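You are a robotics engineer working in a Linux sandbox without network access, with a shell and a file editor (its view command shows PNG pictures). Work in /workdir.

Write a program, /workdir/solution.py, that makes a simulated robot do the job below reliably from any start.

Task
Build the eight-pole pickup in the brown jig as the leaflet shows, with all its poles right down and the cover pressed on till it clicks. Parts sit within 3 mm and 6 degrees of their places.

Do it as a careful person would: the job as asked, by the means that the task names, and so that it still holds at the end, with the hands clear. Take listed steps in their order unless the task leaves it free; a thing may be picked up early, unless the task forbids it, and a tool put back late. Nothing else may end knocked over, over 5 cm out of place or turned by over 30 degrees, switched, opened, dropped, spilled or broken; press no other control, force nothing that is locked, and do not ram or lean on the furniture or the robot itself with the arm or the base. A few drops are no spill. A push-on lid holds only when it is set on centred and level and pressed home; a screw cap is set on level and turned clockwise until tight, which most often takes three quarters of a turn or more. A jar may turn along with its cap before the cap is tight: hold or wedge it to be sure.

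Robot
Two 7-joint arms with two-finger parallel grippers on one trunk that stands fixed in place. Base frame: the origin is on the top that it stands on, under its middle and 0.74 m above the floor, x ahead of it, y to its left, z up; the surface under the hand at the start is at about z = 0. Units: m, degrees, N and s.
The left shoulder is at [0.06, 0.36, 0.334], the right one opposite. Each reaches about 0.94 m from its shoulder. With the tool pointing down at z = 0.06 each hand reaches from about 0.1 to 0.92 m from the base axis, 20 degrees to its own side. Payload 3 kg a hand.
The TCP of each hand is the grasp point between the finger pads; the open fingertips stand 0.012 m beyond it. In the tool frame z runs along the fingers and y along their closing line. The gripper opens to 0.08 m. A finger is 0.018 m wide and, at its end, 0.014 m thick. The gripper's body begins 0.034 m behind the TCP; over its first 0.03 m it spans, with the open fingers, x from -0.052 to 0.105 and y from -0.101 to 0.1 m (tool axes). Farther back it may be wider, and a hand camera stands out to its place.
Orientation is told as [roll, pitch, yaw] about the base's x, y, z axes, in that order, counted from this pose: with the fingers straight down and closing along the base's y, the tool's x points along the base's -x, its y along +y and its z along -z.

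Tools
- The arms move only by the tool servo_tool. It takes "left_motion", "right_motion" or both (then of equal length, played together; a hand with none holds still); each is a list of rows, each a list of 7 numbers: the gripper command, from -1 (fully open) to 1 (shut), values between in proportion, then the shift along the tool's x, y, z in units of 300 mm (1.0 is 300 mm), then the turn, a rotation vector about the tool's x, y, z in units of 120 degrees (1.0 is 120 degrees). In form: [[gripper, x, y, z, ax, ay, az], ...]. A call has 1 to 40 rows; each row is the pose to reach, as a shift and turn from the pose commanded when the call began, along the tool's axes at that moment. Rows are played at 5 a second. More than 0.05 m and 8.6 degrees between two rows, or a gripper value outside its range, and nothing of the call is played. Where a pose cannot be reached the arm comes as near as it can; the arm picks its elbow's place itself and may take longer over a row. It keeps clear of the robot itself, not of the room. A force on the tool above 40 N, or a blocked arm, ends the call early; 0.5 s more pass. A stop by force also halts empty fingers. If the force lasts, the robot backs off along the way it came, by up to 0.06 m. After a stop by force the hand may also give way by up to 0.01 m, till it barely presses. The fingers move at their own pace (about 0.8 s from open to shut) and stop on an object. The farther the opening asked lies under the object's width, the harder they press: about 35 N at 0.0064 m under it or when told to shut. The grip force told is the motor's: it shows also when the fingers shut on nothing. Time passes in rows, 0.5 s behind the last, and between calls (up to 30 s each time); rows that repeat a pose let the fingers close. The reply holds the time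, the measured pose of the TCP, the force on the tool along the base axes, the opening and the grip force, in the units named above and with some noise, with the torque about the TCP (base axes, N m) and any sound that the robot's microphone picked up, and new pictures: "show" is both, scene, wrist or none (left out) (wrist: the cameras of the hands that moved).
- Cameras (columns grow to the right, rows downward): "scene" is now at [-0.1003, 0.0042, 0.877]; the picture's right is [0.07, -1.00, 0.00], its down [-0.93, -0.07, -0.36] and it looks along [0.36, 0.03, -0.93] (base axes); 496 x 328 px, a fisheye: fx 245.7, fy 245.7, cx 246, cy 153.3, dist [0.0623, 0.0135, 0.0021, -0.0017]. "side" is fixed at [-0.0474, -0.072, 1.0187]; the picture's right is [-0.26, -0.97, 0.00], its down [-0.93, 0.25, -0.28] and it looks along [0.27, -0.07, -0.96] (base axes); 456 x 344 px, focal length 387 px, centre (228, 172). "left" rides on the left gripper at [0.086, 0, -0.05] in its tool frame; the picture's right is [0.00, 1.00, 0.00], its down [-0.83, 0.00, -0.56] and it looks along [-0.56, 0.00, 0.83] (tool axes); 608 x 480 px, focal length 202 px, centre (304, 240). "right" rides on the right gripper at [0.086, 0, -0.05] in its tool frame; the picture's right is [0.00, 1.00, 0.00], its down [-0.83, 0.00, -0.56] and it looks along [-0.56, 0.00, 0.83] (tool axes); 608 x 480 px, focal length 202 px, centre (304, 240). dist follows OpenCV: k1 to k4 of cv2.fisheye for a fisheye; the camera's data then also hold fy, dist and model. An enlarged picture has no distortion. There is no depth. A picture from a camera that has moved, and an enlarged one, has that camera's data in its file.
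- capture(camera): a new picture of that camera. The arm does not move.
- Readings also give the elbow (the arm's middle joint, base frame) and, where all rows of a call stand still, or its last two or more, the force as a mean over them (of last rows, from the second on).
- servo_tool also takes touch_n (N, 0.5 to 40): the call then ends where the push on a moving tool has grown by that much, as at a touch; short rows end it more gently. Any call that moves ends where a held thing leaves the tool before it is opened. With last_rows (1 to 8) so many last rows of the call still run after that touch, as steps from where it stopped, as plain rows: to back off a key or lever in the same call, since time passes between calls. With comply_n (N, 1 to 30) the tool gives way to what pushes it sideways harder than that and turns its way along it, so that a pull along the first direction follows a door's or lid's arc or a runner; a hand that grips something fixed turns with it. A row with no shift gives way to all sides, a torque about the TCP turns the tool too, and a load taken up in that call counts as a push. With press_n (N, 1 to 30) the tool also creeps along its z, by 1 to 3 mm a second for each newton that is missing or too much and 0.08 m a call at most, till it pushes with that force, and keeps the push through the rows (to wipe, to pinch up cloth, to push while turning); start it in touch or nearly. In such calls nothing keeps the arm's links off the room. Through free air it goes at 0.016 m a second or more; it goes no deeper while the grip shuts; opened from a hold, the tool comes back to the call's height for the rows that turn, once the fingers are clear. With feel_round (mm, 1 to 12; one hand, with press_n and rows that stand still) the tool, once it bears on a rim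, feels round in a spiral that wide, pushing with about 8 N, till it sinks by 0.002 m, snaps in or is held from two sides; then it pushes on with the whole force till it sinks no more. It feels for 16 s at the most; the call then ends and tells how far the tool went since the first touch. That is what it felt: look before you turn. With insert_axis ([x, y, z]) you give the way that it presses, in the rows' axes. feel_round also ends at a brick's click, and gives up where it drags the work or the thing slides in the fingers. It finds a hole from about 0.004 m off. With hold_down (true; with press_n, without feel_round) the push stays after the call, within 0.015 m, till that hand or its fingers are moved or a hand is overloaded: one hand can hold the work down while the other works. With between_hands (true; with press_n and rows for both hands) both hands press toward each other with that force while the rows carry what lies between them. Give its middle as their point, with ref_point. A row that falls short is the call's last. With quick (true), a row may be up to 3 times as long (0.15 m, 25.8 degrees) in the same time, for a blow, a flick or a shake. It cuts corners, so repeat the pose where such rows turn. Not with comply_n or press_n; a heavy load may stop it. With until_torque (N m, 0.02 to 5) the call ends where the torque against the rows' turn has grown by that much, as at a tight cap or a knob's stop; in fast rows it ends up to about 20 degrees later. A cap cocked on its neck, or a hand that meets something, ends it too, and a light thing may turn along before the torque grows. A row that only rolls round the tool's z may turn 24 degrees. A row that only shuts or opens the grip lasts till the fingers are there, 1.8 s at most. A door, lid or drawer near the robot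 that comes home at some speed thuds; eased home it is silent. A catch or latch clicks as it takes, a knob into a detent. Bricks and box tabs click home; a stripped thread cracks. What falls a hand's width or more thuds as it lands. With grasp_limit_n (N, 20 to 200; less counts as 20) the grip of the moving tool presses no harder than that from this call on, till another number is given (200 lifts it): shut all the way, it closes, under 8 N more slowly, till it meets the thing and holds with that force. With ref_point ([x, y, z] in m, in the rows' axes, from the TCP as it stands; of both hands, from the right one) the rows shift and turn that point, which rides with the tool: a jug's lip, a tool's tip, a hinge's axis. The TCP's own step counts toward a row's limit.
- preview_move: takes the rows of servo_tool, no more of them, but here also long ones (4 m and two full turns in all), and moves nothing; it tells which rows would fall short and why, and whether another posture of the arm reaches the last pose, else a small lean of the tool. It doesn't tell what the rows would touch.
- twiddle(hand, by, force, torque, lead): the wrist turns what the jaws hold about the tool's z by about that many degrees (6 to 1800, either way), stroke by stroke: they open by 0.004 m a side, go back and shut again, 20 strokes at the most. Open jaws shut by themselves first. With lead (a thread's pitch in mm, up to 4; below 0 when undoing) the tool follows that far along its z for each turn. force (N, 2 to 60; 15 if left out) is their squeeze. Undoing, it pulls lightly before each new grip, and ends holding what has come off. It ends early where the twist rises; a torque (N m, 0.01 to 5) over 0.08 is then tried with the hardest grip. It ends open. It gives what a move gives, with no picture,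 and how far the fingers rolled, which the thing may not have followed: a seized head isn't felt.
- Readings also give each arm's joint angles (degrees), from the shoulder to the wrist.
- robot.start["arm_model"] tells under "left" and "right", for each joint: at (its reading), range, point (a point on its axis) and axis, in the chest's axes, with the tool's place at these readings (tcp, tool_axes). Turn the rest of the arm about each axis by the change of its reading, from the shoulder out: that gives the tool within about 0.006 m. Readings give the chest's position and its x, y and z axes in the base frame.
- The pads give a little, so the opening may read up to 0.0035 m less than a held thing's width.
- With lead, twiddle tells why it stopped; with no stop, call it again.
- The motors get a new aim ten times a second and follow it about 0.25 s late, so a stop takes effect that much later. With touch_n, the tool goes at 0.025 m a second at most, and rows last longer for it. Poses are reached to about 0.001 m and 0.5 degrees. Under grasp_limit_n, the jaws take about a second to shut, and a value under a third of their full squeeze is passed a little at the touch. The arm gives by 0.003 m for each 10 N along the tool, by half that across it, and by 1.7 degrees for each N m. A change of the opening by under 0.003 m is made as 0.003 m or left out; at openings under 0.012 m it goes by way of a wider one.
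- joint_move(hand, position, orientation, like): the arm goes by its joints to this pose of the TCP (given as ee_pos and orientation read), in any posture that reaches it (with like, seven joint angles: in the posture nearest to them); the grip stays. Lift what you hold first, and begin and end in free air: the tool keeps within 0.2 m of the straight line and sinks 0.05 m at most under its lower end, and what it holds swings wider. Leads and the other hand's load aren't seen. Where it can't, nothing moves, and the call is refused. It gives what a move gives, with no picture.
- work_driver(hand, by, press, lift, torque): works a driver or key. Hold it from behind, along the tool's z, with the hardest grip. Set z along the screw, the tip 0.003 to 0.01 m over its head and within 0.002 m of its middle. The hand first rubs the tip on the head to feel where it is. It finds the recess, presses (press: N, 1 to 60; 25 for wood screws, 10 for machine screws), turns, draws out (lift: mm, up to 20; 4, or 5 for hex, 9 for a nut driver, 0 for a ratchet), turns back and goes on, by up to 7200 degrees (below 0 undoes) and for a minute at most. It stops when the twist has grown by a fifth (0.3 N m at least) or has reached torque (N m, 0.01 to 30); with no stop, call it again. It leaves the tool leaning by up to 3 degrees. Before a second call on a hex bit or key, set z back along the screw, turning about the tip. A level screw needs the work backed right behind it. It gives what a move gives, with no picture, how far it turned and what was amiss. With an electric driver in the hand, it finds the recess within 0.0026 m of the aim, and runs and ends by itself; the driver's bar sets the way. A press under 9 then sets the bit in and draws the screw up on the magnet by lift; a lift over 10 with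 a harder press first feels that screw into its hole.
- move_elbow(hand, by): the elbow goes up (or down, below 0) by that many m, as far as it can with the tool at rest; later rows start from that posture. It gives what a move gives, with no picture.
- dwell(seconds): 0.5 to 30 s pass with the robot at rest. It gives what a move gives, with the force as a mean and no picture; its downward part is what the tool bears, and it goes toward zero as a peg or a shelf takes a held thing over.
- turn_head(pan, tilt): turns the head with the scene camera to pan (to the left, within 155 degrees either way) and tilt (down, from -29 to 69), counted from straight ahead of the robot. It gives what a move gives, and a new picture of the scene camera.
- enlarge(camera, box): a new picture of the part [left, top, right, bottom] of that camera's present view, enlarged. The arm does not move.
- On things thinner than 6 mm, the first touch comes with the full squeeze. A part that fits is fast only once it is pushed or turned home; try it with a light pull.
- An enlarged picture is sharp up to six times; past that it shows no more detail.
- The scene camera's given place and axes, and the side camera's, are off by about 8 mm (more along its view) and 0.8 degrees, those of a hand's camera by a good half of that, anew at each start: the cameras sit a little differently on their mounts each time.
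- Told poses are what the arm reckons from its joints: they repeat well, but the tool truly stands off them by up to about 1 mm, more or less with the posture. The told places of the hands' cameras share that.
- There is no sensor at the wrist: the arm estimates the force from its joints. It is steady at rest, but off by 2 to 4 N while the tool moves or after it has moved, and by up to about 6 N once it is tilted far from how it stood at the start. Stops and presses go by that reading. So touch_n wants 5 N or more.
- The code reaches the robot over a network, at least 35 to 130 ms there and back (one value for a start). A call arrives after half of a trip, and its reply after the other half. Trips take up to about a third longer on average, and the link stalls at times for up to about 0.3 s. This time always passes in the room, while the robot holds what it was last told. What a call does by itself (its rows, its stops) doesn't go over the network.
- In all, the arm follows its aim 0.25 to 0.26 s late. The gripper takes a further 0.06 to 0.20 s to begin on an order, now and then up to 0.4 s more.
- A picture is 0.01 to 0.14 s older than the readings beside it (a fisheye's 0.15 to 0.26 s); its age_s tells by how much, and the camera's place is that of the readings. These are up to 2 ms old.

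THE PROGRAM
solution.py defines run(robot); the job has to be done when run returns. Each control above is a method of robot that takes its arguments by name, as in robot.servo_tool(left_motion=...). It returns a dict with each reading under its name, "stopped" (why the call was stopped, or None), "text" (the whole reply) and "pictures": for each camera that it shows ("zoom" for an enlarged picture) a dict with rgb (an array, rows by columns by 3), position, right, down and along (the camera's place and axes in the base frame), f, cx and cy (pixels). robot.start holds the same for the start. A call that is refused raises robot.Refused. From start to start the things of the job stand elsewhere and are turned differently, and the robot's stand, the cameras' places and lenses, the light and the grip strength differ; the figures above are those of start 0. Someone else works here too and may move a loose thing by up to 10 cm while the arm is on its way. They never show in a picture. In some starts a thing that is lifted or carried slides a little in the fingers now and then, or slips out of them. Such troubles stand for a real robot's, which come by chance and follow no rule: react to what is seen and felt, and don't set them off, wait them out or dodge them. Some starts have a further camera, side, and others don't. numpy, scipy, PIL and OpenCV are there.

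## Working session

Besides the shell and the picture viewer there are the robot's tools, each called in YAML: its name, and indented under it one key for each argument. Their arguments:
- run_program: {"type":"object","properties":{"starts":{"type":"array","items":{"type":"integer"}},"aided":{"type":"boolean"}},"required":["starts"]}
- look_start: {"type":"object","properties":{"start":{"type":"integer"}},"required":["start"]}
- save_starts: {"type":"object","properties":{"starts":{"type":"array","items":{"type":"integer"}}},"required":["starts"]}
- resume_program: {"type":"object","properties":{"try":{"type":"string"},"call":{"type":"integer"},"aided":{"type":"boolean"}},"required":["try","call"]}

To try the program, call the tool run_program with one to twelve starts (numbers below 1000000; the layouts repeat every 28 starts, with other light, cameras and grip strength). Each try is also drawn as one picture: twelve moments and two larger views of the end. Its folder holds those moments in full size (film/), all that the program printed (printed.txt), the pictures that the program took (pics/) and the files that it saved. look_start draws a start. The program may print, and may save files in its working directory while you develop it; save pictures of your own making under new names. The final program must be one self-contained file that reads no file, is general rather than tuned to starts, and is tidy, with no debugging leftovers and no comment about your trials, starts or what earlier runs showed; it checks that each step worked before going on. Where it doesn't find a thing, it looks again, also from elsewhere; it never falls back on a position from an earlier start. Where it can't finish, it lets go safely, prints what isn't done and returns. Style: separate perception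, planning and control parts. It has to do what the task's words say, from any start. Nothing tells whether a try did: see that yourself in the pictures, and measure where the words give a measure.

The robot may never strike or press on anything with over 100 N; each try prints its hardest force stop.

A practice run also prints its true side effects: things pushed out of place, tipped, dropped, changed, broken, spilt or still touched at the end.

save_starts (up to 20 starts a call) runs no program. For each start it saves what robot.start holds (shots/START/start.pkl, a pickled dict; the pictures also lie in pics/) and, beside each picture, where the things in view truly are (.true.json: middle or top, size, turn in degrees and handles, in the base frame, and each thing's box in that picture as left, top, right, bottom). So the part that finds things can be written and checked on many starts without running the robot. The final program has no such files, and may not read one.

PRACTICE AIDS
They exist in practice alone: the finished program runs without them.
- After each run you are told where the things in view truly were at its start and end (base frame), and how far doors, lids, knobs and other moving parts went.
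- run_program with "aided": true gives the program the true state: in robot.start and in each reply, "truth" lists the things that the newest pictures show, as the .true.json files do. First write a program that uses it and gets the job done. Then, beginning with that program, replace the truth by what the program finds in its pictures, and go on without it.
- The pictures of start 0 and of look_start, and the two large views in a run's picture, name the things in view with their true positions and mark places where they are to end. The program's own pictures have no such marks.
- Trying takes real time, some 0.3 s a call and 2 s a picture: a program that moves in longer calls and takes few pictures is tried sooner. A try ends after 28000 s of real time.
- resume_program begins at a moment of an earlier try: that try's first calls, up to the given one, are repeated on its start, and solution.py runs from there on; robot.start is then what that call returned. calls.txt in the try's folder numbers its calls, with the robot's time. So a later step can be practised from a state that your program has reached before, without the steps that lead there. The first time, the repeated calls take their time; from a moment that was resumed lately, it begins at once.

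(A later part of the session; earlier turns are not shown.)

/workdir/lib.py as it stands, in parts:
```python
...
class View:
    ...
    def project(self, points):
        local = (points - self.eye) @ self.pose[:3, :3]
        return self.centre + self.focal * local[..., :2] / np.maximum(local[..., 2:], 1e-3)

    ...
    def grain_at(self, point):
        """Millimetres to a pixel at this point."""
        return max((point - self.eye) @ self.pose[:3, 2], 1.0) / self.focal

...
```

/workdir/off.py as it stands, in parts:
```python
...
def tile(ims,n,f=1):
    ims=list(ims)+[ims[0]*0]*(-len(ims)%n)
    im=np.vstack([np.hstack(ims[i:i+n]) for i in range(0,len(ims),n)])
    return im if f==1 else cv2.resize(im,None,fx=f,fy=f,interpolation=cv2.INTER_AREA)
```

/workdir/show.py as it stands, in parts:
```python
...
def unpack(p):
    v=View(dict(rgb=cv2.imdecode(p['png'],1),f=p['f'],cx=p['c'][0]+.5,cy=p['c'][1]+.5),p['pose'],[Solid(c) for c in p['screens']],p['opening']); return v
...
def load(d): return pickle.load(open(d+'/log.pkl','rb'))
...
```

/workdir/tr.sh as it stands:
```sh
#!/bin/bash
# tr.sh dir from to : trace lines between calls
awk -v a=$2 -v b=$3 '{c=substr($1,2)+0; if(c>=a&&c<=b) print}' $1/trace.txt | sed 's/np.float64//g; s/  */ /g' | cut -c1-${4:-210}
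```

run_program:
  starts: [2,14,19,22,25,3,21,23,24,26]

```text
start 2: the program ran to its end; ended at 621 s after 442 calls; force stops 0; side effects: none; picture: runs/020_start2/film.png
truly, at the start (base frame, m): brass baseplate middle [0.232, -0.262, 0.009], turned -135.0 degrees; flat ceramic magnet middle [0.1, -0.488, 0.003], turned 79.0 degrees; wound copper coil middle [0.204, -0.382, 0.006], turned -89.0 degrees; wound copper coil middle [0.193, -0.539, 0.006], turned 76.0 degrees; steel pole piece middle [0.244, -0.334, 0.012], turned 161.0 degrees; steel pole piece middle [0.245, -0.536, 0.012], turned 178.0 degrees; steel pole piece middle [0.323, -0.579, 0.012], turned -147.0 degrees; steel pole piece middle [0.256, -0.492, 0.012], turned -32.0 degrees; steel pole piece middle [0.385, -0.458, 0.012], turned -163.0 degrees; steel pole piece middle [0.411, -0.608, 0.012], turned -66.0 degrees; steel pole piece middle [0.336, -0.315, 0.012], turned 94.0 degrees; cream pickup cover middle [0.411, -0.299, 0.008], turned -75.0 degrees; brown shipping carton left bottom flap middle [0.03, -0.8, 0.008], turned to 0.0 degrees (shut 90.0, open 0.0); brown shipping carton left wall middle [0.115, -0.8, 0.008], turned to 2.0 degrees (shut 90.0, open 0.0); hardware leaflet middle [0.614, 0.18, 0.133], turned -90.0 degrees; brown shipping carton front bottom flap middle [0.026, -0.83, 0.002], turned to 0.0 degrees (shut 90.0, open 0.0)
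truly, at the end (base frame, m): brass baseplate middle [0.325, -0.395, 0.023], turned -89.0 degrees; flat ceramic magnet middle [0.325, -0.395, 0.019], turned -90.0 degrees; wound copper coil middle [0.313, -0.395, 0.028], turned 91.0 degrees; wound copper coil middle [0.337, -0.394, 0.028], turned -89.0 degrees; steel pole piece middle [0.313, -0.386, 0.028], turned 160.0 degrees; steel pole piece middle [0.337, -0.422, 0.028], turned -167.0 degrees; steel pole piece middle [0.313, -0.424, 0.028], turned -133.0 degrees; steel pole piece middle [0.337, -0.366, 0.028], turned 58.0 degrees; steel pole piece middle [0.337, -0.404, 0.028], turned 14.0 degrees; steel pole piece middle [0.313, -0.404, 0.028], turned -163.0 degrees; steel pole piece middle [0.337, -0.385, 0.028], turned -81.0 degrees; steel pole piece middle [0.313, -0.367, 0.028], turned 97.0 degrees; cream pickup cover middle [0.325, -0.395, 0.029], turned -90.0 degrees; teal guitar body middle [0.346, 0.021, 0.035], turned -90.0 degrees; boxed tuner set middle [0.3, -0.775, 0.017], turned -90.0 degrees; brown shipping carton left top flap middle [0.2, -0.8, 0.008], turned to 0.0 degrees (shut 90.0, open 0.0)
truly, parts that move: brown shipping carton left bottom flap turns from 90 (shut) to 0 (open) degrees: 0 at the start, 0 to 0 on the way, 0 at the end; brown shipping carton left wall turns from 90 (shut) to 0 (open) degrees: 2 at the start, 2 to 2 on the way, 2 at the end; brown shipping carton front bottom flap turns from 90 (shut) to 0 (open) degrees: 0 at the start, 0 to 0 on the way, 0 at the end; brown shipping carton left top flap turns from 90 (shut) to 0 (open) degrees: 0 at the start, 0 to 0 on the way, 0 at the end; brown shipping carton front top flap turns from 90 (shut) to 0 (open) degrees: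 0 at the start, 0 to 0 on the way, 0 at the end
[140] Setback: the left arm finds no way to [ 200. -378.   26.].
[438] The pickup is built.
real 947 calls 438

start 14: the program ran to its end; ended at 460 s after 410 calls; force stops 0; side effects: none; picture: runs/020_start14/film.png
truly, at the start (base frame, m): brass baseplate middle [0.197, -0.298, 0.009], turned -82.0 degrees; flat ceramic magnet middle [0.254, -0.545, 0.003], turned 149.0 degrees; wound copper coil middle [0.33, -0.481, 0.006], turned -2.0 degrees; wound copper coil middle [0.425, -0.308, 0.006], turned 108.0 degrees; steel pole piece middle [0.276, -0.426, 0.012], turned -178.0 degrees; steel pole piece middle [0.344, -0.318, 0.012], turned 38.0 degrees; steel pole piece middle [0.257, -0.254, 0.012], turned -145.0 degrees; steel pole piece middle [0.133, -0.497, 0.012], turned -62.0 degrees; steel pole piece middle [0.21, -0.472, 0.012], turned -119.0 degrees; steel pole piece middle [0.24, -0.477, 0.012], turned 81.0 degrees; steel pole piece middle [0.34, -0.55, 0.012], turned -73.0 degrees; steel pole piece middle [0.278, -0.33, 0.012], turned 57.0 degrees; cream pickup cover middle [0.335, -0.265, 0.008], turned 0.0 degrees; brown shipping carton left bottom flap middle [0.03, -0.8, 0.008], turned to 0.0 degrees (shut 90.0, open 0.0); brown shipping carton left wall middle [0.115, -0.8, 0.008], turned to 2.0 degrees (shut 90.0, open 0.0); brown shipping carton front bottom flap middle [0.026, -0.83, 0.002], turned to 0.0 degrees (shut 90.0, open 0.0)
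truly, at the end (base frame, m): brass baseplate middle [0.326, -0.396, 0.023], turned -90.0 degrees; flat ceramic magnet middle [0.326, -0.396, 0.019], turned 90.0 degrees; wound copper coil middle [0.329, -0.463, 0.021], turned -55.0 degrees; wound copper coil middle [0.338, -0.396, 0.028], turned 90.0 degrees; steel pole piece middle [0.276, -0.426, 0.012], turned -178.0 degrees; steel pole piece middle [0.344, -0.318, 0.012], turned 38.0 degrees; steel pole piece middle [0.257, -0.254, 0.012], turned -145.0 degrees; steel pole piece middle [0.133, -0.497, 0.012], turned -62.0 degrees; steel pole piece middle [0.21, -0.472, 0.012], turned -119.0 degrees; steel pole piece middle [0.24, -0.477, 0.012], turned 81.0 degrees; steel pole piece middle [0.34, -0.55, 0.012], turned -73.0 degrees; steel pole piece middle [0.278, -0.33, 0.012], turned 57.0 degrees; cream pickup cover middle [0.32, -0.239, 0.008], turned 0.0 degrees; teal guitar body middle [0.346, 0.021, 0.035], turned -90.0 degrees; boxed tuner set middle [0.3, -0.775, 0.017], turned -90.0 degrees; brown shipping carton left top flap middle [0.2, -0.8, 0.008], turned to 0.0 degrees (shut 90.0, open 0.0)
truly, parts that move: brown shipping carton left bottom flap turns from 90 (shut) to 0 (open) degrees: 0 at the start, 0 to 0 on the way, 0 at the end; brown shipping carton left wall turns from 90 (shut) to 0 (open) degrees: 2 at the start, 2 to 2 on the way, 2 at the end; brown shipping carton front bottom flap turns from 90 (shut) to 0 (open) degrees: 0 at the start, 0 to 0 on the way, 0 at the end; brown shipping carton left top flap turns from 90 (shut) to 0 (open) degrees: 0 at the start, 0 to 0 on the way, 0 at the end; brown shipping carton front top flap turns from 90 (shut) to 0 (open) degrees: 0 at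 the start, 0 to 0 on the way, 0 at the end
[137] Setback: the magnet has slipped out of the fingers.
[218] Setback: the coil has slipped out of the fingers.
[338] Setback: no coil is found where it can be taken.
[374] Setback: no coil is found where it can be taken.
[410] Setback: no coil is found where it can be taken.
[410] Not put in: coil, pole, pole, pole, pole, pole, pole, pole, pole, cover
real 849 calls 410

start 19: the program ran to its end; ended at 372 s after 349 calls; force stops 0; side effects: none; picture: runs/020_start19/film.png
truly, at the start (base frame, m): brass baseplate middle [0.193, -0.14, 0.009], turned -91.0 degrees; flat ceramic magnet middle [0.206, -0.289, 0.003], turned 87.0 degrees; wound copper coil middle [0.261, -0.351, 0.006], turned 99.0 degrees; wound copper coil middle [0.403, -0.065, 0.006], turned -62.0 degrees; steel pole piece middle [0.236, -0.068, 0.012], turned 19.0 degrees; steel pole piece middle [0.18, -0.015, 0.012], turned 62.0 degrees; steel pole piece middle [0.072, -0.193, 0.012], turned -178.0 degrees; steel pole piece middle [0.387, -0.408, 0.012], turned -62.0 degrees; steel pole piece middle [0.451, -0.165, 0.012], turned -96.0 degrees; cream pickup cover middle [0.307, -0.033, 0.008], turned 3.0 degrees; pickup leaflet middle [0.586, -0.141, 0.133], turned -89.0 degrees; carton leaflet middle [0.504, -0.72, 0.133], turned -90.0 degrees; boxed tuner set middle [0.3, -0.575, 0.017], turned -90.0 degrees; boxed pickup middle [0.225, -0.46, 0.018], turned 0.0 degrees; boxed knob set middle [0.3, -0.7, 0.015], turned -90.0 degrees; hardware leaflet middle [0.614, 0.38, 0.133], turned -90.0 degrees
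truly, at the end (base frame, m): brass baseplate middle [0.325, -0.196, 0.023], turned -90.0 degrees; flat ceramic magnet middle [0.325, -0.196, 0.019], turned 90.0 degrees; wound copper coil middle [0.337, -0.196, 0.028], turned 89.0 degrees; wound copper coil middle [0.313, -0.196, 0.028], turned -90.0 degrees; steel pole piece middle [0.313, -0.168, 0.028], turned 19.0 degrees; steel pole piece middle [0.337, -0.167, 0.028], turned 76.0 degrees; steel pole piece middle [0.337, -0.186, 0.028], turned -134.0 degrees; steel pole piece middle [0.313, -0.225, 0.028], turned -38.0 degrees; steel pole piece middle [0.337, -0.224, 0.028], turned -63.0 degrees; steel pole piece middle [0.313, -0.187, 0.028], turned -111.0 degrees; steel pole piece middle [0.337, -0.205, 0.028], turned 34.0 degrees; steel pole piece middle [0.313, -0.206, 0.028], turned 65.0 degrees; cream pickup cover middle [0.325, -0.196, 0.029], turned 90.0 degrees; pickup leaflet middle [0.586, -0.141, 0.133], turned -89.0 degrees; brown shipping carton back top flap middle [0.204, -0.78, 0.011], turned to 0.0 degrees (shut 90.0, open 0.0); boxed bridge middle [0.3, -0.82, 0.014], turned -90.0 degrees
truly, parts that move: brown shipping carton left top flap turns from 90 (shut) to 0 (open) degrees: 0 at the start, 0 to 0 on the way, 0 at the end; brown shipping carton back top flap turns from 90 (shut) to 0 (open) degrees: 0 at the start, 0 to 0 on the way, 0 at the end; brown shipping carton left bottom flap turns from 90 (shut) to 0 (open) degrees: 0 at the start, 0 to 0 on the way, 0 at the end; brown shipping carton left wall turns from 90 (shut) to 0 (open) degrees: 2 at the start, 2 to 2 on the way, 2 at the end
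[348] The pickup is built.
real 648 calls 348

start 22: the program ran to its end; ended at 458 s after 455 calls; force stops 0; side effects: none; picture: runs/020_start22/film.png
truly, at the start (base frame, m): brass baseplate middle [0.16, -0.07, 0.009], turned 153.0 degrees; flat ceramic magnet middle [0.151, -0.254, 0.003], turned -139.0 degrees; wound copper coil middle [0.227, -0.313, 0.006], turned 101.0 degrees; wound copper coil middle [0.444, -0.115, 0.006], turned -72.0 degrees; steel pole piece middle [0.324, -0.296, 0.012], turned 44.0 degrees; steel pole piece middle [0.382, -0.205, 0.005], turned -73.0 degrees; cream pickup cover middle [0.326, -0.089, 0.008], turned -13.0 degrees; pickup leaflet middle [0.595, -0.11, 0.133], turned -91.0 degrees; carton leaflet middle [0.504, -0.72, 0.133], turned -90.0 degrees; boxed tuner set middle [0.3, -0.575, 0.017], turned -90.0 degrees; boxed pickup middle [0.225, -0.46, 0.018], turned 0.0 degrees; boxed knob set middle [0.3, -0.7, 0.015], turned -90.0 degrees; brown shipping carton left top flap middle [0.2, -0.6, 0.008], turned to 0.0 degrees (shut 90.0, open 0.0); boxed bridge middle [0.3, -0.82, 0.014], turned -90.0 degrees
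truly, at the end (base frame, m): brass baseplate middle [0.325, -0.196, 0.023], turned 90.0 degrees; flat ceramic magnet middle [0.325, -0.195, 0.019], turned -90.0 degrees; wound copper coil middle [0.337, -0.195, 0.028], turned 90.0 degrees; wound copper coil middle [0.313, -0.196, 0.028], turned -90.0 degrees; steel pole piece middle [0.382, -0.205, 0.005], turned -73.0 degrees; cream pickup cover middle [0.326, -0.089, 0.008], turned -13.0 degrees; teal guitar body middle [0.346, 0.221, 0.035], turned -90.0 degrees; brown shipping carton back top flap middle [0.204, -0.78, 0.011], turned to 0.0 degrees (shut 90.0, open 0.0); boxed bridge middle [0.3, -0.82, 0.014], turned -90.0 degrees; boxed knob set middle [0.3, -0.7, 0.015], turned -90.0 degrees; brown shipping carton back wall middle [0.115, -0.78, 0.011], turned to 178.0 degrees (shut 90.0, open 0.0)
truly, parts that move: brown shipping carton left top flap turns from 90 (shut) to 0 (open) degrees: 0 at the start, 0 to 0 on the way, 0 at the end; brown shipping carton back top flap turns from 90 (shut) to 0 (open) degrees: 0 at the start, 0 to 0 on the way, 0 at the end; brown shipping carton back wall turns from 90 (shut) to 0 (open) degrees: 178 at the start, 178 to 178 on the way, 178 at the end; brown shipping carton front top flap turns from 90 (shut) to 0 (open) degrees: 0 at the start, 0 to 0 on the way, 0 at the end; brown shipping carton left wall turns from 90 (shut) to 0 (open) degrees: 2 at the start, 2 to 2 on the way, 2 at the end; brown shipping carton left bottom flap turns from 90 (shut) to 0 (open) degrees: 0 at the start, 0 to 0 on the way, 0 at the end
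[308] Setback: the pole is not where it was.
[346] Setback: no pole is found where it can be taken.
[382] Setback: no pole is found where it can be taken.
[418] Setback: no pole is found where it can be taken.
[454] Setback: no pole is found where it can be taken.
[454] Not put in: pole, cover
real 806 calls 454

start 25: the program ran to its end; ended at 454 s after 431 calls; force stops 0; side effects: none; picture: runs/020_start25/film.png
truly, at the start (base frame, m): brass baseplate middle [0.158, -0.141, 0.009], turned -98.0 degrees; flat ceramic magnet middle [0.342, -0.365, 0.003], turned 145.0 degrees; wound copper coil middle [0.082, -0.164, 0.006], turned 73.0 degrees; wound copper coil middle [0.195, -0.059, 0.006], turned 5.0 degrees; steel pole piece middle [0.249, -0.183, 0.012], turned 115.0 degrees; steel pole piece middle [0.391, -0.162, 0.005], turned 101.0 degrees; steel pole piece middle [0.244, -0.211, 0.012], turned 81.0 degrees; steel pole piece middle [0.24, -0.285, 0.012], turned 109.0 degrees; steel pole piece middle [0.306, -0.412, 0.012], turned 73.0 degrees; steel pole piece middle [0.459, -0.096, 0.012], turned -127.0 degrees; cream pickup cover middle [0.37, -0.074, 0.008], turned 21.0 degrees; boxed tuner set middle [0.3, -0.575, 0.017], turned -90.0 degrees; carton leaflet middle [0.504, -0.72, 0.133], turned -90.0 degrees; pickup leaflet middle [0.593, -0.193, 0.133], turned -90.0 degrees; boxed pickup middle [0.225, -0.46, 0.018], turned 0.0 degrees; boxed knob set middle [0.3, -0.7, 0.015], turned -90.0 degrees
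truly, at the end (base frame, m): brass baseplate middle [0.325, -0.196, 0.023], turned -90.0 degrees; flat ceramic magnet middle [0.325, -0.195, 0.019], turned 90.0 degrees; wound copper coil middle [0.337, -0.196, 0.028], turned 90.0 degrees; wound copper coil middle [0.313, -0.196, 0.028], turned -90.0 degrees; steel pole piece middle [0.391, -0.162, 0.005], turned 101.0 degrees; cream pickup cover middle [0.37, -0.074, 0.008], turned 21.0 degrees; brown shipping carton back top flap middle [0.204, -0.78, 0.011], turned to 0.0 degrees (shut 90.0, open 0.0); boxed bridge middle [0.3, -0.82, 0.014], turned -90.0 degrees; teal guitar body middle [0.346, 0.221, 0.035], turned -90.0 degrees; boxed knob set middle [0.3, -0.7, 0.015], turned -90.0 degrees; brown shipping carton back wall middle [0.115, -0.78, 0.011], turned to 178.0 degrees (shut 90.0, open 0.0); pickup leaflet middle [0.593, -0.193, 0.133], turned -90.0 degrees
truly, parts that move: brown shipping carton left top flap turns from 90 (shut) to 0 (open) degrees: 0 at the start, 0 to 0 on the way, 0 at the end; brown shipping carton back top flap turns from 90 (shut) to 0 (open) degrees: 0 at the start, 0 to 0 on the way, 0 at the end; brown shipping carton back wall turns from 90 (shut) to 0 (open) degrees: 178 at the start, 178 to 178 on the way, 178 at the end; brown shipping carton front top flap turns from 90 (shut) to 0 (open) degrees: 0 at the start, 0 to 0 on the way, 0 at the end; brown shipping carton left wall turns from 90 (shut) to 0 (open) degrees: 2 at the start, 2 to 2 on the way, 2 at the end
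[275] Setback: there is less room round the pole than it seemed.
[321] Setback: no pole is found where it can be taken.
[359] Setback: no pole is found where it can be taken.
[395] Setback: no pole is found where it can be taken.
[431] Setback: no pole is found where it can be taken.
[431] Not put in: pole, cover
real 805 calls 431

start 3: the program ran to its end; ended at 502 s after 423 calls; force stops 0; side effects: none; picture: runs/020_start3/film.png
truly, at the start (base frame, m): brass baseplate middle [0.105, -0.185, 0.009], turned -55.0 degrees; flat ceramic magnet middle [0.179, -0.207, 0.003], turned -80.0 degrees; wound copper coil middle [0.268, -0.279, 0.006], turned 99.0 degrees; wound copper coil middle [0.322, -0.483, 0.006], turned -93.0 degrees; steel pole piece middle [0.217, -0.253, 0.012], turned 93.0 degrees; steel pole piece middle [0.416, -0.233, 0.012], turned 81.0 degrees; steel pole piece middle [0.383, -0.336, 0.012], turned -136.0 degrees; steel pole piece middle [0.295, -0.118, 0.012], turned -170.0 degrees; steel pole piece middle [0.193, -0.37, 0.012], turned 104.0 degrees; steel pole piece middle [0.279, -0.361, 0.012], turned 33.0 degrees; steel pole piece middle [0.464, -0.307, 0.012], turned -112.0 degrees; steel pole piece middle [0.38, -0.24, 0.012], turned -74.0 degrees; cream pickup cover middle [0.271, -0.171, 0.008], turned -1.0 degrees; pickup leaflet middle [0.589, -0.241, 0.133], turned -93.0 degrees; boxed pickup middle [0.225, -0.56, 0.018], turned 0.0 degrees; boxed tuner set middle [0.3, -0.675, 0.017], turned -90.0 degrees
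truly, at the end (base frame, m): brass baseplate middle [0.326, -0.296, 0.023], turned 90.0 degrees; flat ceramic magnet middle [0.326, -0.296, 0.019], turned -90.0 degrees; wound copper coil middle [0.337, -0.296, 0.028], turned 90.0 degrees; wound copper coil middle [0.314, -0.296, 0.028], turned -90.0 degrees; steel pole piece middle [0.314, -0.268, 0.028], turned 93.0 degrees; steel pole piece middle [0.337, -0.324, 0.028], turned 66.0 degrees; steel pole piece middle [0.313, -0.287, 0.028], turned -136.0 degrees; steel pole piece middle [0.337, -0.305, 0.028], turned -169.0 degrees; steel pole piece middle [0.337, -0.268, 0.028], turned 133.0 degrees; steel pole piece middle [0.314, -0.306, 0.028], turned 34.0 degrees; steel pole piece middle [0.338, -0.287, 0.028], turned -125.0 degrees; steel pole piece middle [0.313, -0.325, 0.028], turned -90.0 degrees; cream pickup cover middle [0.326, -0.296, 0.029], turned 90.0 degrees; teal guitar body middle [0.346, 0.121, 0.035], turned -90.0 degrees; pickup leaflet middle [0.589, -0.241, 0.133], turned -93.0 degrees; boxed knob set middle [0.3, -0.8, 0.015], turned -90.0 degrees
truly, parts that move: brown shipping carton left top flap turns from 90 (shut) to 0 (open) degrees: 0 at the start, 0 to 0 on the way, 0 at the end; brown shipping carton back top flap turns from 90 (shut) to 0 (open) degrees: 0 at the start, 0 to 0 on the way, 0 at the end; brown shipping carton front top flap turns from 90 (shut) to 0 (open) degrees: 0 at the start, 0 to 0 on the way, 0 at the end; brown shipping carton left wall turns from 90 (shut) to 0 (open) degrees: 2 at the start, 2 to 2 on the way, 2 at the end; brown shipping carton left bottom flap turns from 90 (shut) to 0 (open) degrees: 0 at the start, 0 to 0 on the way, 0 at the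 end
[318] Setback: the pole is not where it was.
[423] The pickup is built.
real 875 calls 423

start 21: the program ran to its end; ended at 204 s after 200 calls; force stops 0; side effects: none; picture: runs/020_start21/film.png
truly, at the start (base frame, m): brass baseplate middle [0.138, -0.127, 0.009], turned -91.0 degrees; flat ceramic magnet middle [0.339, -0.431, 0.003], turned -58.0 degrees; wound copper coil middle [0.219, -0.38, 0.006], turned -121.0 degrees; wound copper coil middle [0.438, -0.207, 0.006], turned -99.0 degrees; steel pole piece middle [0.188, -0.263, 0.012], turned -172.0 degrees; steel pole piece middle [0.406, -0.51, 0.012], turned 34.0 degrees; steel pole piece middle [0.28, -0.428, 0.012], turned 92.0 degrees; steel pole piece middle [0.347, -0.376, 0.012], turned 108.0 degrees; steel pole piece middle [0.187, -0.496, 0.012], turned 78.0 degrees; steel pole piece middle [0.277, -0.459, 0.012], turned 127.0 degrees; steel pole piece middle [0.27, -0.497, 0.012], turned 180.0 degrees; cream pickup cover middle [0.236, -0.189, 0.008], turned 4.0 degrees; boxed pickup middle [0.225, -0.56, 0.018], turned 0.0 degrees; pickup leaflet middle [0.579, -0.25, 0.133], turned -90.0 degrees; teal guitar body middle [0.346, 0.121, 0.035], turned -90.0 degrees; boxed tuner set middle [0.3, -0.675, 0.017], turned -90.0 degrees
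truly, at the end (base frame, m): brass baseplate middle [0.253, -0.234, 0.02], turned -89.0 degrees; flat ceramic magnet middle [0.339, -0.431, 0.003], turned -58.0 degrees; wound copper coil middle [0.219, -0.38, 0.006], turned -121.0 degrees; wound copper coil middle [0.438, -0.207, 0.006], turned -99.0 degrees; steel pole piece middle [0.188, -0.263, 0.012], turned -172.0 degrees; steel pole piece middle [0.406, -0.51, 0.012], turned 34.0 degrees; steel pole piece middle [0.28, -0.428, 0.012], turned 92.0 degrees; steel pole piece middle [0.347, -0.376, 0.012], turned 108.0 degrees; steel pole piece middle [0.187, -0.496, 0.012], turned 78.0 degrees; steel pole piece middle [0.277, -0.459, 0.012], turned 127.0 degrees; steel pole piece middle [0.27, -0.497, 0.012], turned 180.0 degrees; steel pole piece middle [0.117, -0.25, 0.012], turned -174.0 degrees; cream pickup cover middle [0.237, -0.188, 0.008], turned 5.0 degrees; teal guitar body middle [0.346, 0.121, 0.035], turned -90.0 degrees; boxed knob set middle [0.3, -0.8, 0.015], turned -90.0 degrees; brown shipping carton left top flap middle [0.2, -0.7, 0.008], turned to 0.0 degrees (shut 90.0, open 0.0)
truly, parts that move: brown shipping carton left top flap turns from 90 (shut) to 0 (open) degrees: 0 at the start, 0 to 0 on the way, 0 at the end
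[54] Setback: the baseplate has slipped out of the fingers.
[92] Setback: no baseplate is found where it can be taken.
[128] Setback: no baseplate is found where it can be taken.
[164] Setback: no baseplate is found where it can be taken.
[200] Setback: no baseplate is found where it can be taken.
[200] Not put in: baseplate, magnet, coil, coil, pole, pole, pole, pole, pole, pole, pole, pole, cover
real 448 calls 200

start 23: the program ran to its end; ended at 442 s after 455 calls; force stops 0; side effects: none; picture: runs/020_start23/film.png
truly, at the start (base frame, m): brass baseplate middle [0.221, -0.052, 0.009], turned 35.0 degrees; flat ceramic magnet middle [0.303, -0.343, 0.003], turned 146.0 degrees; wound copper coil middle [0.195, -0.212, 0.006], turned -7.0 degrees; wound copper coil middle [0.423, -0.078, 0.006], turned 71.0 degrees; steel pole piece middle [0.194, -0.127, 0.012], turned -67.0 degrees; steel pole piece middle [0.253, -0.156, 0.012], turned -86.0 degrees; steel pole piece middle [0.371, -0.171, 0.012], turned 104.0 degrees; steel pole piece middle [0.339, -0.016, 0.012], turned -112.0 degrees; steel pole piece middle [0.357, -0.323, 0.012], turned -166.0 degrees; steel pole piece middle [0.277, -0.253, 0.012], turned 64.0 degrees; cream pickup cover middle [0.335, -0.065, 0.008], turned 0.0 degrees; pickup leaflet middle [0.593, -0.122, 0.133], turned -91.0 degrees; boxed tuner set middle [0.3, -0.575, 0.017], turned -90.0 degrees; boxed pickup middle [0.225, -0.46, 0.018], turned 0.0 degrees; carton leaflet middle [0.504, -0.72, 0.133], turned -90.0 degrees; teal guitar body middle [0.346, 0.221, 0.035], turned -90.0 degrees
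truly, at the end (base frame, m): brass baseplate middle [0.325, -0.196, 0.023], turned 90.0 degrees; flat ceramic magnet middle [0.325, -0.196, 0.019], turned 90.0 degrees; wound copper coil middle [0.312, -0.196, 0.028], turned -90.0 degrees; wound copper coil middle [0.337, -0.196, 0.028], turned 90.0 degrees; steel pole piece middle [0.221, -0.277, 0.005], turned 145.0 degrees; cream pickup cover middle [0.335, -0.065, 0.008], turned 0.0 degrees; teal guitar body middle [0.346, 0.221, 0.035], turned -90.0 degrees; brown shipping carton back top flap middle [0.204, -0.78, 0.011], turned to 0.0 degrees (shut 90.0, open 0.0); boxed bridge middle [0.3, -0.82, 0.014], turned -90.0 degrees; boxed knob set middle [0.3, -0.7, 0.015], turned -90.0 degrees; brown shipping carton back wall middle [0.115, -0.78, 0.011], turned to 178.0 degrees (shut 90.0, open 0.0)
truly, parts that move: brown shipping carton left top flap turns from 90 (shut) to 0 (open) degrees: 0 at the start, 0 to 0 on the way, 0 at the end; brown shipping carton back top flap turns from 90 (shut) to 0 (open) degrees: 0 at the start, 0 to 0 on the way, 0 at the end; brown shipping carton back wall turns from 90 (shut) to 0 (open) degrees: 178 at the start, 178 to 178 on the way, 178 at the end; brown shipping carton left wall turns from 90 (shut) to 0 (open) degrees: 2 at the start, 2 to 2 on the way, 2 at the end; brown shipping carton left bottom flap turns from 90 (shut) to 0 (open) degrees: 0 at the start, 0 to 0 on the way, 0 at the end; brown shipping carton front top flap turns from 90 (shut) to 0 (open) degrees: 0 at the start, 0 to 0 on the way, 0 at the end; brown shipping carton front bottom flap turns from 90 (shut) to 0 (open) degrees: 0 at the start, 0 to 0 on the way, 0 at the end
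[281] Setback: the pole has slipped out of the fingers.
[343] Setback: no pole is found where it can be taken.
[383] Setback: no pole is found where it can be taken.
[419] Setback: no pole is found where it can be taken.
[455] Setback: no pole is found where it can be taken.
[455] Not put in: pole, cover
real 789 calls 455

start 24: the program ran to its end; ended at 341 s after 326 calls; force stops 0; side effects: none; picture: runs/020_start24/film.png
truly, at the start (base frame, m): brass baseplate middle [0.221, -0.083, 0.009], turned -100.0 degrees; flat ceramic magnet middle [0.226, -0.255, 0.003], turned 83.0 degrees; wound copper coil middle [0.104, -0.159, 0.006], turned -156.0 degrees; wound copper coil middle [0.317, -0.334, 0.006], turned 31.0 degrees; steel pole piece middle [0.372, -0.119, 0.012], turned -89.0 degrees; steel pole piece middle [0.275, -0.19, 0.012], turned 24.0 degrees; steel pole piece middle [0.422, -0.124, 0.012], turned -84.0 degrees; steel pole piece middle [0.361, -0.272, 0.012], turned -38.0 degrees; steel pole piece middle [0.22, -0.168, 0.012], turned 28.0 degrees; cream pickup cover middle [0.353, -0.046, 0.008], turned -10.0 degrees; pickup leaflet middle [0.57, -0.203, 0.133], turned -86.0 degrees; boxed tuner set middle [0.3, -0.575, 0.017], turned -90.0 degrees; carton leaflet middle [0.504, -0.72, 0.133], turned -90.0 degrees; boxed pickup middle [0.225, -0.46, 0.018], turned 0.0 degrees; boxed knob set middle [0.3, -0.7, 0.015], turned -90.0 degrees; brown shipping carton left top flap middle [0.2, -0.6, 0.008], turned to 0.0 degrees (shut 90.0, open 0.0)
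truly, at the end (base frame, m): brass baseplate middle [0.326, -0.196, 0.023], turned -90.0 degrees; flat ceramic magnet middle [0.326, -0.196, 0.019], turned 90.0 degrees; wound copper coil middle [0.338, -0.196, 0.028], turned -90.0 degrees; wound copper coil middle [0.314, -0.196, 0.028], turned 90.0 degrees; steel pole piece middle [0.314, -0.187, 0.028], turned -89.0 degrees; steel pole piece middle [0.314, -0.168, 0.028], turned 24.0 degrees; steel pole piece middle [0.338, -0.205, 0.028], turned -22.0 degrees; steel pole piece middle [0.338, -0.168, 0.028], turned -74.0 degrees; steel pole piece middle [0.338, -0.186, 0.028], turned -85.0 degrees; steel pole piece middle [0.338, -0.224, 0.028], turned -150.0 degrees; steel pole piece middle [0.313, -0.225, 0.028], turned -38.0 degrees; steel pole piece middle [0.313, -0.206, 0.028], turned 30.0 degrees; cream pickup cover middle [0.326, -0.196, 0.029], turned -90.0 degrees; pickup leaflet middle [0.57, -0.203, 0.133], turned -86.0 degrees; brown shipping carton back top flap middle [0.204, -0.78, 0.011], turned to 0.0 degrees (shut 90.0, open 0.0); boxed bridge middle [0.3, -0.82, 0.014], turned -90.0 degrees
truly, parts that move: brown shipping carton left top flap turns from 90 (shut) to 0 (open) degrees: 0 at the start, 0 to 0 on the way, 0 at the end; brown shipping carton front top flap turns from 90 (shut) to 0 (open) degrees: 0 at the start, 0 to 0 on the way, 0 at the end; brown shipping carton back top flap turns from 90 (shut) to 0 (open) degrees: 0 at the start, 0 to 0 on the way, 0 at the end; brown shipping carton left wall turns from 90 (shut) to 0 (open) degrees: 2 at the start, 2 to 2 on the way, 2 at the end
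[326] The pickup is built.
real 604 calls 326

start 26: the program ran to its end; ended at 378 s after 358 calls; force stops 0; side effects: none; picture: runs/020_start26/film.png
truly, at the start (base frame, m): brass baseplate middle [0.097, -0.164, 0.009], turned 144.0 degrees; flat ceramic magnet middle [0.241, -0.293, 0.003], turned -107.0 degrees; wound copper coil middle [0.285, -0.363, 0.006], turned 90.0 degrees; wound copper coil middle [0.428, -0.094, 0.006], turned -102.0 degrees; steel pole piece middle [0.279, -0.138, 0.012], turned -100.0 degrees; steel pole piece middle [0.371, -0.23, 0.012], turned 146.0 degrees; steel pole piece middle [0.262, -0.175, 0.012], turned 115.0 degrees; steel pole piece middle [0.359, -0.383, 0.012], turned -55.0 degrees; steel pole piece middle [0.293, -0.109, 0.012], turned -42.0 degrees; steel pole piece middle [0.306, -0.272, 0.012], turned -137.0 degrees; cream pickup cover middle [0.359, -0.067, 0.008], turned 89.0 degrees; pickup leaflet middle [0.579, -0.15, 0.133], turned -90.0 degrees; carton leaflet middle [0.504, -0.72, 0.133], turned -90.0 degrees; boxed tuner set middle [0.3, -0.575, 0.017], turned -90.0 degrees; boxed pickup middle [0.225, -0.46, 0.018], turned 0.0 degrees; hardware leaflet middle [0.614, 0.38, 0.133], turned -90.0 degrees
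truly, at the end (base frame, m): brass baseplate middle [0.325, -0.196, 0.023], turned -90.0 degrees; flat ceramic magnet middle [0.325, -0.196, 0.019], turned -90.0 degrees; wound copper coil middle [0.313, -0.196, 0.028], turned 90.0 degrees; wound copper coil middle [0.337, -0.196, 0.028], turned 90.0 degrees; steel pole piece middle [0.337, -0.205, 0.028], turned 86.0 degrees; steel pole piece middle [0.313, -0.187, 0.028], turned -103.0 degrees; steel pole piece middle [0.313, -0.168, 0.028], turned 149.0 degrees; steel pole piece middle [0.313, -0.206, 0.028], turned 116.0 degrees; steel pole piece middle [0.338, -0.224, 0.028], turned -54.0 degrees; steel pole piece middle [0.337, -0.167, 0.028], turned -39.0 degrees; steel pole piece middle [0.313, -0.225, 0.028], turned -136.0 degrees; steel pole piece middle [0.337, -0.186, 0.028], turned -124.0 degrees; cream pickup cover middle [0.325, -0.196, 0.029], turned 90.0 degrees; pickup leaflet middle [0.579, -0.15, 0.133], turned -90.0 degrees; brown shipping carton back top flap middle [0.204, -0.78, 0.011], turned to 0.0 degrees (shut 90.0, open 0.0); boxed bridge middle [0.3, -0.82, 0.014], turned -90.0 degrees
truly, parts that move: brown shipping carton left top flap turns from 90 (shut) to 0 (open) degrees: 0 at the start, 0 to 0 on the way, 0 at the end; brown shipping carton back top flap turns from 90 (shut) to 0 (open) degrees: 0 at the start, 0 to 0 on the way, 0 at the end
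[355] The pickup is built.
real 626 calls 355
```

```bash
cd /workdir && ./tr.sh runs/020_start14 122 138 170; echo; ./tr.sh runs/020_start14 200 219 170;echo;  ./tr.sh runs/020_start21 45 55 170; echo; ./tr.sh runs/020_start23 268 282 170; ls runs/020_start14 runs/020_start14/film; grep -c . runs/020_start14/calls.txt
```

```text
[123] l follow t=169 [ 279.9 -100.4 330. -0.1 -0.1] err [-0.1 -0.4 0. ] F [-1.5 -0.9 -0.9] w 53.8 
[124] l jump t=172 [454. 445. 425. 0. -1.] True q [-12. -29. -0. 134. -0. 74. -12.] dq 0 w 53.8 
[125] r jump t=174 [ 350. -500. 330. 0. 15.] True q [-23. -32. 1. 148. -6. 78. -21.] dq 1 w 79.8 
[126] SHORT 1 [ 236. -378. 18. 45. 20.] row 2, 3 (row 2: the arm would meet the robot's body; short by 0.006 m and 1.0 degrees; another posture of the arm reaches the las
[127] SHORT 1 [ 236. -378. 70. 45. 20.] row 3 (row 3: the arm would meet the robot's body; short by 0.096 m and 14.0 degrees; another posture of the arm reaches the last 
[129] r follow t=177 [ 273.4 -557.2 54.7 -31.3 20. ] err [-0.05 -0.14 -0.19] F [ 1.7 -0.1 -1.7] w 23.0 
[129] arrived q [-33. 7. -8. 162. -5. 32. -6.] planned [-37. 15. -5. 160. -5. 25. -5.] clear [53.]
[130] sighting magnet sup 0.54 n 126 moved [ 0.42 -0.08 0.11 -0. -0. 0.24] f 772
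[131] r follow t=179 [ 273.9 -557.4 23.5 -31.3 20.1] err [ 0.05 -0.12 -0.39] F [ 1.8 -0.9 2.3] w 23.0 
[132] r follow t=180 [ 273.8 -557.4 17.8 -30.8 20. ] err [-0.05 -0.12 0.14] F [ 1.8 -0.5 1.5] w 23.0 {'touch_n': 8.0} 
[133] r follow t=182 [ 273.7 -557.4 17.7 -30.8 20. ] err [-0.14 -0.11 0.03] F [ 1.8 -0.6 1.6] w 10.8 
[134] fit magnet sup 0.43 n 90 moved [ 0.31 0.32 -0.32 0. -0.05 -0.09] f 581
[135] r follow t=184 [ 272.9 -557.2 58.6 -30.8 20. ] err [-0.94 0.09 -0.13] F [ 1.3 -0.9 -0.9] w 0.0 NO stopped in row 5 (right hand): the held thing left the tool; the c
[136] r follow t=185 [ 273.2 -557.4 58.9 -30.8 20. ] err [ 0.3 -0.2 0.3] F [ 1.6 -0.8 -1.1] w 23.0 
[137] r follow t=186 [ 273.2 -557.4 58.9 -30.8 20. ] err [ 0.3 -0.2 0.3] F [ 1.6 -0.8 -1.1] w 23.0 
[137] !! Setback: the magnet has slipped out of the fingers.

[200] sighting coil sup 0.59 n 316 moved [ 0.21 -0.3 -0.05 0. 0. -0.01] f 559
[201] sighting jig sup 0.40 n 337 moved [ 1.56 -0.2 -0.18 0. -0. 0.07] f 719
[202] r follow t=255 [ 330.9 -474.3 26.1 88.3 -12.1] err [0.71 0.5 3.49] F [2.7 0.6 0.5] w 35.7 {'touch_n': 6.0} NO stopped in row 10 (right hand): the force on the tool 
[203] r follow t=256 [ 331. -474.3 26.1 88.3 -12.2] err [0.81 0.5 3.49] F [2.1 0.2 1. ] w 35.7 {'touch_n': 6.0} NO stopped in row 2 (right hand): the force on the tool ch
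[204] r follow t=259 [ 330.5 -498. 25.8 88.3 -12. ] err [ 0.51 0.45 -0.3 ] F [2.5 4.2 8.1] w 35.7 {'press_n': 8.0} 
[205] r follow t=260 [ 329.6 -498.8 52.5 88.4 -12.1] err [-0.9 -0.8 -1.63] F [ 0.2 -0.1 -0.9] w 35.7 
[206] sighting coil sup 0.67 n 316 moved [-0.85 -4.29 -0.15 0. 0. -0.25] f 449
[206] MOVE coil ('right', 'coil', 'seat', 5.6, '[ 329. -504. 22. -2. 30.]', (33.5), '[ 338. -395. 50. -90. 30.]')
[208] r follow t=267 [ 329.5 -504.3 55.5 -1.8 29.9] err [0.59 0.16 0.03] F [ 1.5 -1. -0.3] w 32.7 
[209] elbow [ 25. 16. -44. 154. 2. 43. -21.]
[209] arrived q [ 25. 16. -44. 154. 2. 43. -21.] planned [-28. 18. 3. 151. -19. 40. -5.] clear [82.]
[210] sighting coil sup 0.68 n 278 moved [-0.19 -0.02 0. -0. 0. -0.07] f 593
[211] sighting jig sup 0.45 n 487 moved [ 0.31 -0.06 -0.65 0.01 -0.01 -0. ] f 485
[212] r follow t=271 [ 328.7 -503.9 30.3 -1.7 29.9] err [-0.02 0.58 -0.17] F [ 2.3 -0.6 0.5] w 32.7 
[213] r follow t=272 [ 329. -504.5 22.4 -2.2 30.3] err [ 0.28 -0.02 0.51] F [ 2.8 -0.1 1.6] w 32.7 {'touch_n': 8.0} 
[214] r follow t=275 [ 329. -504.5 22.4 -2.2 30.3] err [ 0.14 -0.01 0.25] F [2.9 0. 1.8] w 20.9 
[215] fit coil sup 0.49 n 212 moved [ 0.07 -0.11 -0.1 0.02 0.01 0.18] f 454
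[216] r follow t=276 [ 328.8 -504.5 63.3 -2.2 30.3] err [-0.06 -0.01 -0.24] F [ 3.7 -0.8 -1.7] w 20.9 
[218] r follow t=279 [ 335.2 -425. 63.2 -65.5 29.7] err [ -2.46 -30.42 -0.22] F [0. 0.1 0.4] w 0.0 NO stopped in row 9 (right hand): the held thing left the tool; the com
[218] !! Setback: the coil has slipped out of the fingers.

[46] l follow t=50 [ 136.8 -127.4 51.9 -90.8 0.2] err [-0.45 0.12 0.4 ] F [-0.4 0.1 1.6] w 58.1 
[46] arrived q [ 70. 23. 10. 137. -11. 20. -2.] planned [ 80. 29. 1. 136. -1. 15. -9.] clear [36.]
[47] sighting baseplate sup 0.65 n 373 moved [-0.06 0.45 0.19 -0. -0.01 -0.13] f 599
[48] l follow t=51 [ 137.9 -127.5 32.9 -90.7 0.2] err [ 0.19 0.15 -0.61] F [-1.1 0. 1.5] w 58.1 
[49] l follow t=53 [ 137.5 -128.1 13.6 -91. -0.1] err [-0.21 -0.45 0.1 ] F [-0.5 0. 1.5] w 58.1 {'touch_n': 8.0} 
[50] l follow t=55 [ 137.4 -128.2 13.7 -91. -0.1] err [-0.29 -0.51 0.19] F [-0.7 -0.1 1.7] w 46.6 
[51] fit baseplate sup 0.57 n 345 moved [-0.22 -0.02 0. -0.07 -0.01 0.06] f 505
[52] l follow t=57 [ 137.4 -127.4 53.7 -91. -0.1] err [-0.29 0.29 -0.05] F [-0.3 0.4 -0.8] w 46.6 
[54] l follow t=59 [ 309.7 -282.9 53.4 -89.9 0.4] err [-14.59 12.69 -0.3 ] F [1.3 1.2 0.1] w 0.0 NO stopped in row 8 (left hand): the held thing left the tool; the comman
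[54] !! Setback: the baseplate has slipped out of the fingers.

[268] sighting jig sup 0.62 n 480 moved [-0.06 -0.32 -0.41 0. -0. 0.03] f 382
[269] sighting coil sup 0.44 n 134 moved [ 0.57 0.45 -0.68 -0. 0. -0.03] f 1098
[269] seated_fit pole sup 0.81 n 46 moved [-0.03 0.27 -0. -0. 0. -0. ] f 1098
[269] SITS pole True rel [-0.16 0.22 -0. ]
[269] MOVE pole ('left', 'pole', 'seat', 2.9, '[ 190. -285. 29. -150. -20.]', (20.5), '[ 336. -206. 57. -150. -20.]')
[273] l follow t=288 [ 189.7 -285.1 63.1 -150. -20. ] err [-0.11 0.12 0. ] F [ 0.5 -0.5 -0.9] w 20.4 
[273] arrived q [ 50. 44. 28. 106. 1. 30. -81.] planned [ 62. 45. 15. 104. 18. 29. -93.] clear [10.]
[274] sighting pole sup 0.52 n 79 moved [-0.52 -0.13 0.09 -0. 0. 0. ] f 1211
[275] l follow t=289 [ 189.6 -285.3 41.7 -149.9 -20. ] err [-0.49 -0.39 -0.19] F [ 1.4 -0.5 -0.3] w 20.4 
[276] l follow t=291 [ 189.5 -284.5 29.4 -149.9 -20. ] err [-0.59 0.41 0.05] F [ 1.1 -0.4 -0.9] w 20.4 {'touch_n': 8.0} 
[277] l follow t=293 [ 189.6 -284.5 29.6 -149.9 -20. ] err [-0.43 0.37 0.24] F [ 1.1 -0.5 -0.3] w 8.4 
[278] fit pole sup 0.43 n 57 moved [-2.62 0.01 0.39 -0.04 0.18 0. ] f 1212
[279] l follow t=295 [ 190.2 -285. 78.6 -149.9 -20. ] err [ 0.17 -0.13 -0.23] F [ 0.9 -0.3 -1.9] w 8.4 
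[281] l follow t=296 [ 271.9 -240.5 78.8 -150. -20.1] err [-62.84 -34.13 -0.02] F [ 1.2 -0.3 -0.3] w 0.0 NO stopped in row 4 (left hand): the held thing left the tool; th
[281] !! Setback: the pole has slipped out of the fingers.
runs/020_start14:
calls.txt
film
film.png
log.pkl
pics
printed.txt
solution.py
trace.txt

runs/020_start14/film:
00_0s.png
01_16s.png
02_49s.png
03_70s.png
04_95s.png
05_113s.png
06_168s.png
07_199s.png
08_264s.png
09_319s.png
10_397s.png
11_460s.png
410
```

```bash
cd /workdir && cat > sv.py <<'E'
# sv.py run:survey_index x y half ... crops of survey mosaics round a place
import sys
from show import *
ims=[]
a=sys.argv[1:]
while a:
    d,x,y,h=a[:4]; a=a[4:]; d,i=d.split(':'); e=[e for e in load(d) if e['tag']=='survey'][int(i)]
    for p in e['close']:
        v=unpack(p); P=np.array([[float(x),float(y),10.]]); u=v.project(P)[0]; r=float(h)/v.grain_at(P[0])
        M=np.array([[150/r,0,150-u[0]*150/r],[0,150/r,150-u[1]*150/r]]); ims.append(cv2.warpAffine(v.rgb,M,(300,300),flags=cv2.INTER_CUBIC)[:,:,::-1].copy())
cv2.imwrite('v/a.png',off.tile(ims,4))
E
python sv.py runs/020_start14:-1 329 -455 70 runs/020_start21:-1 253 -234 80 runs/020_start23:-1 221 -277 50 runs/020_start22:-1 382 -205 50
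```

```text
(no output)
```

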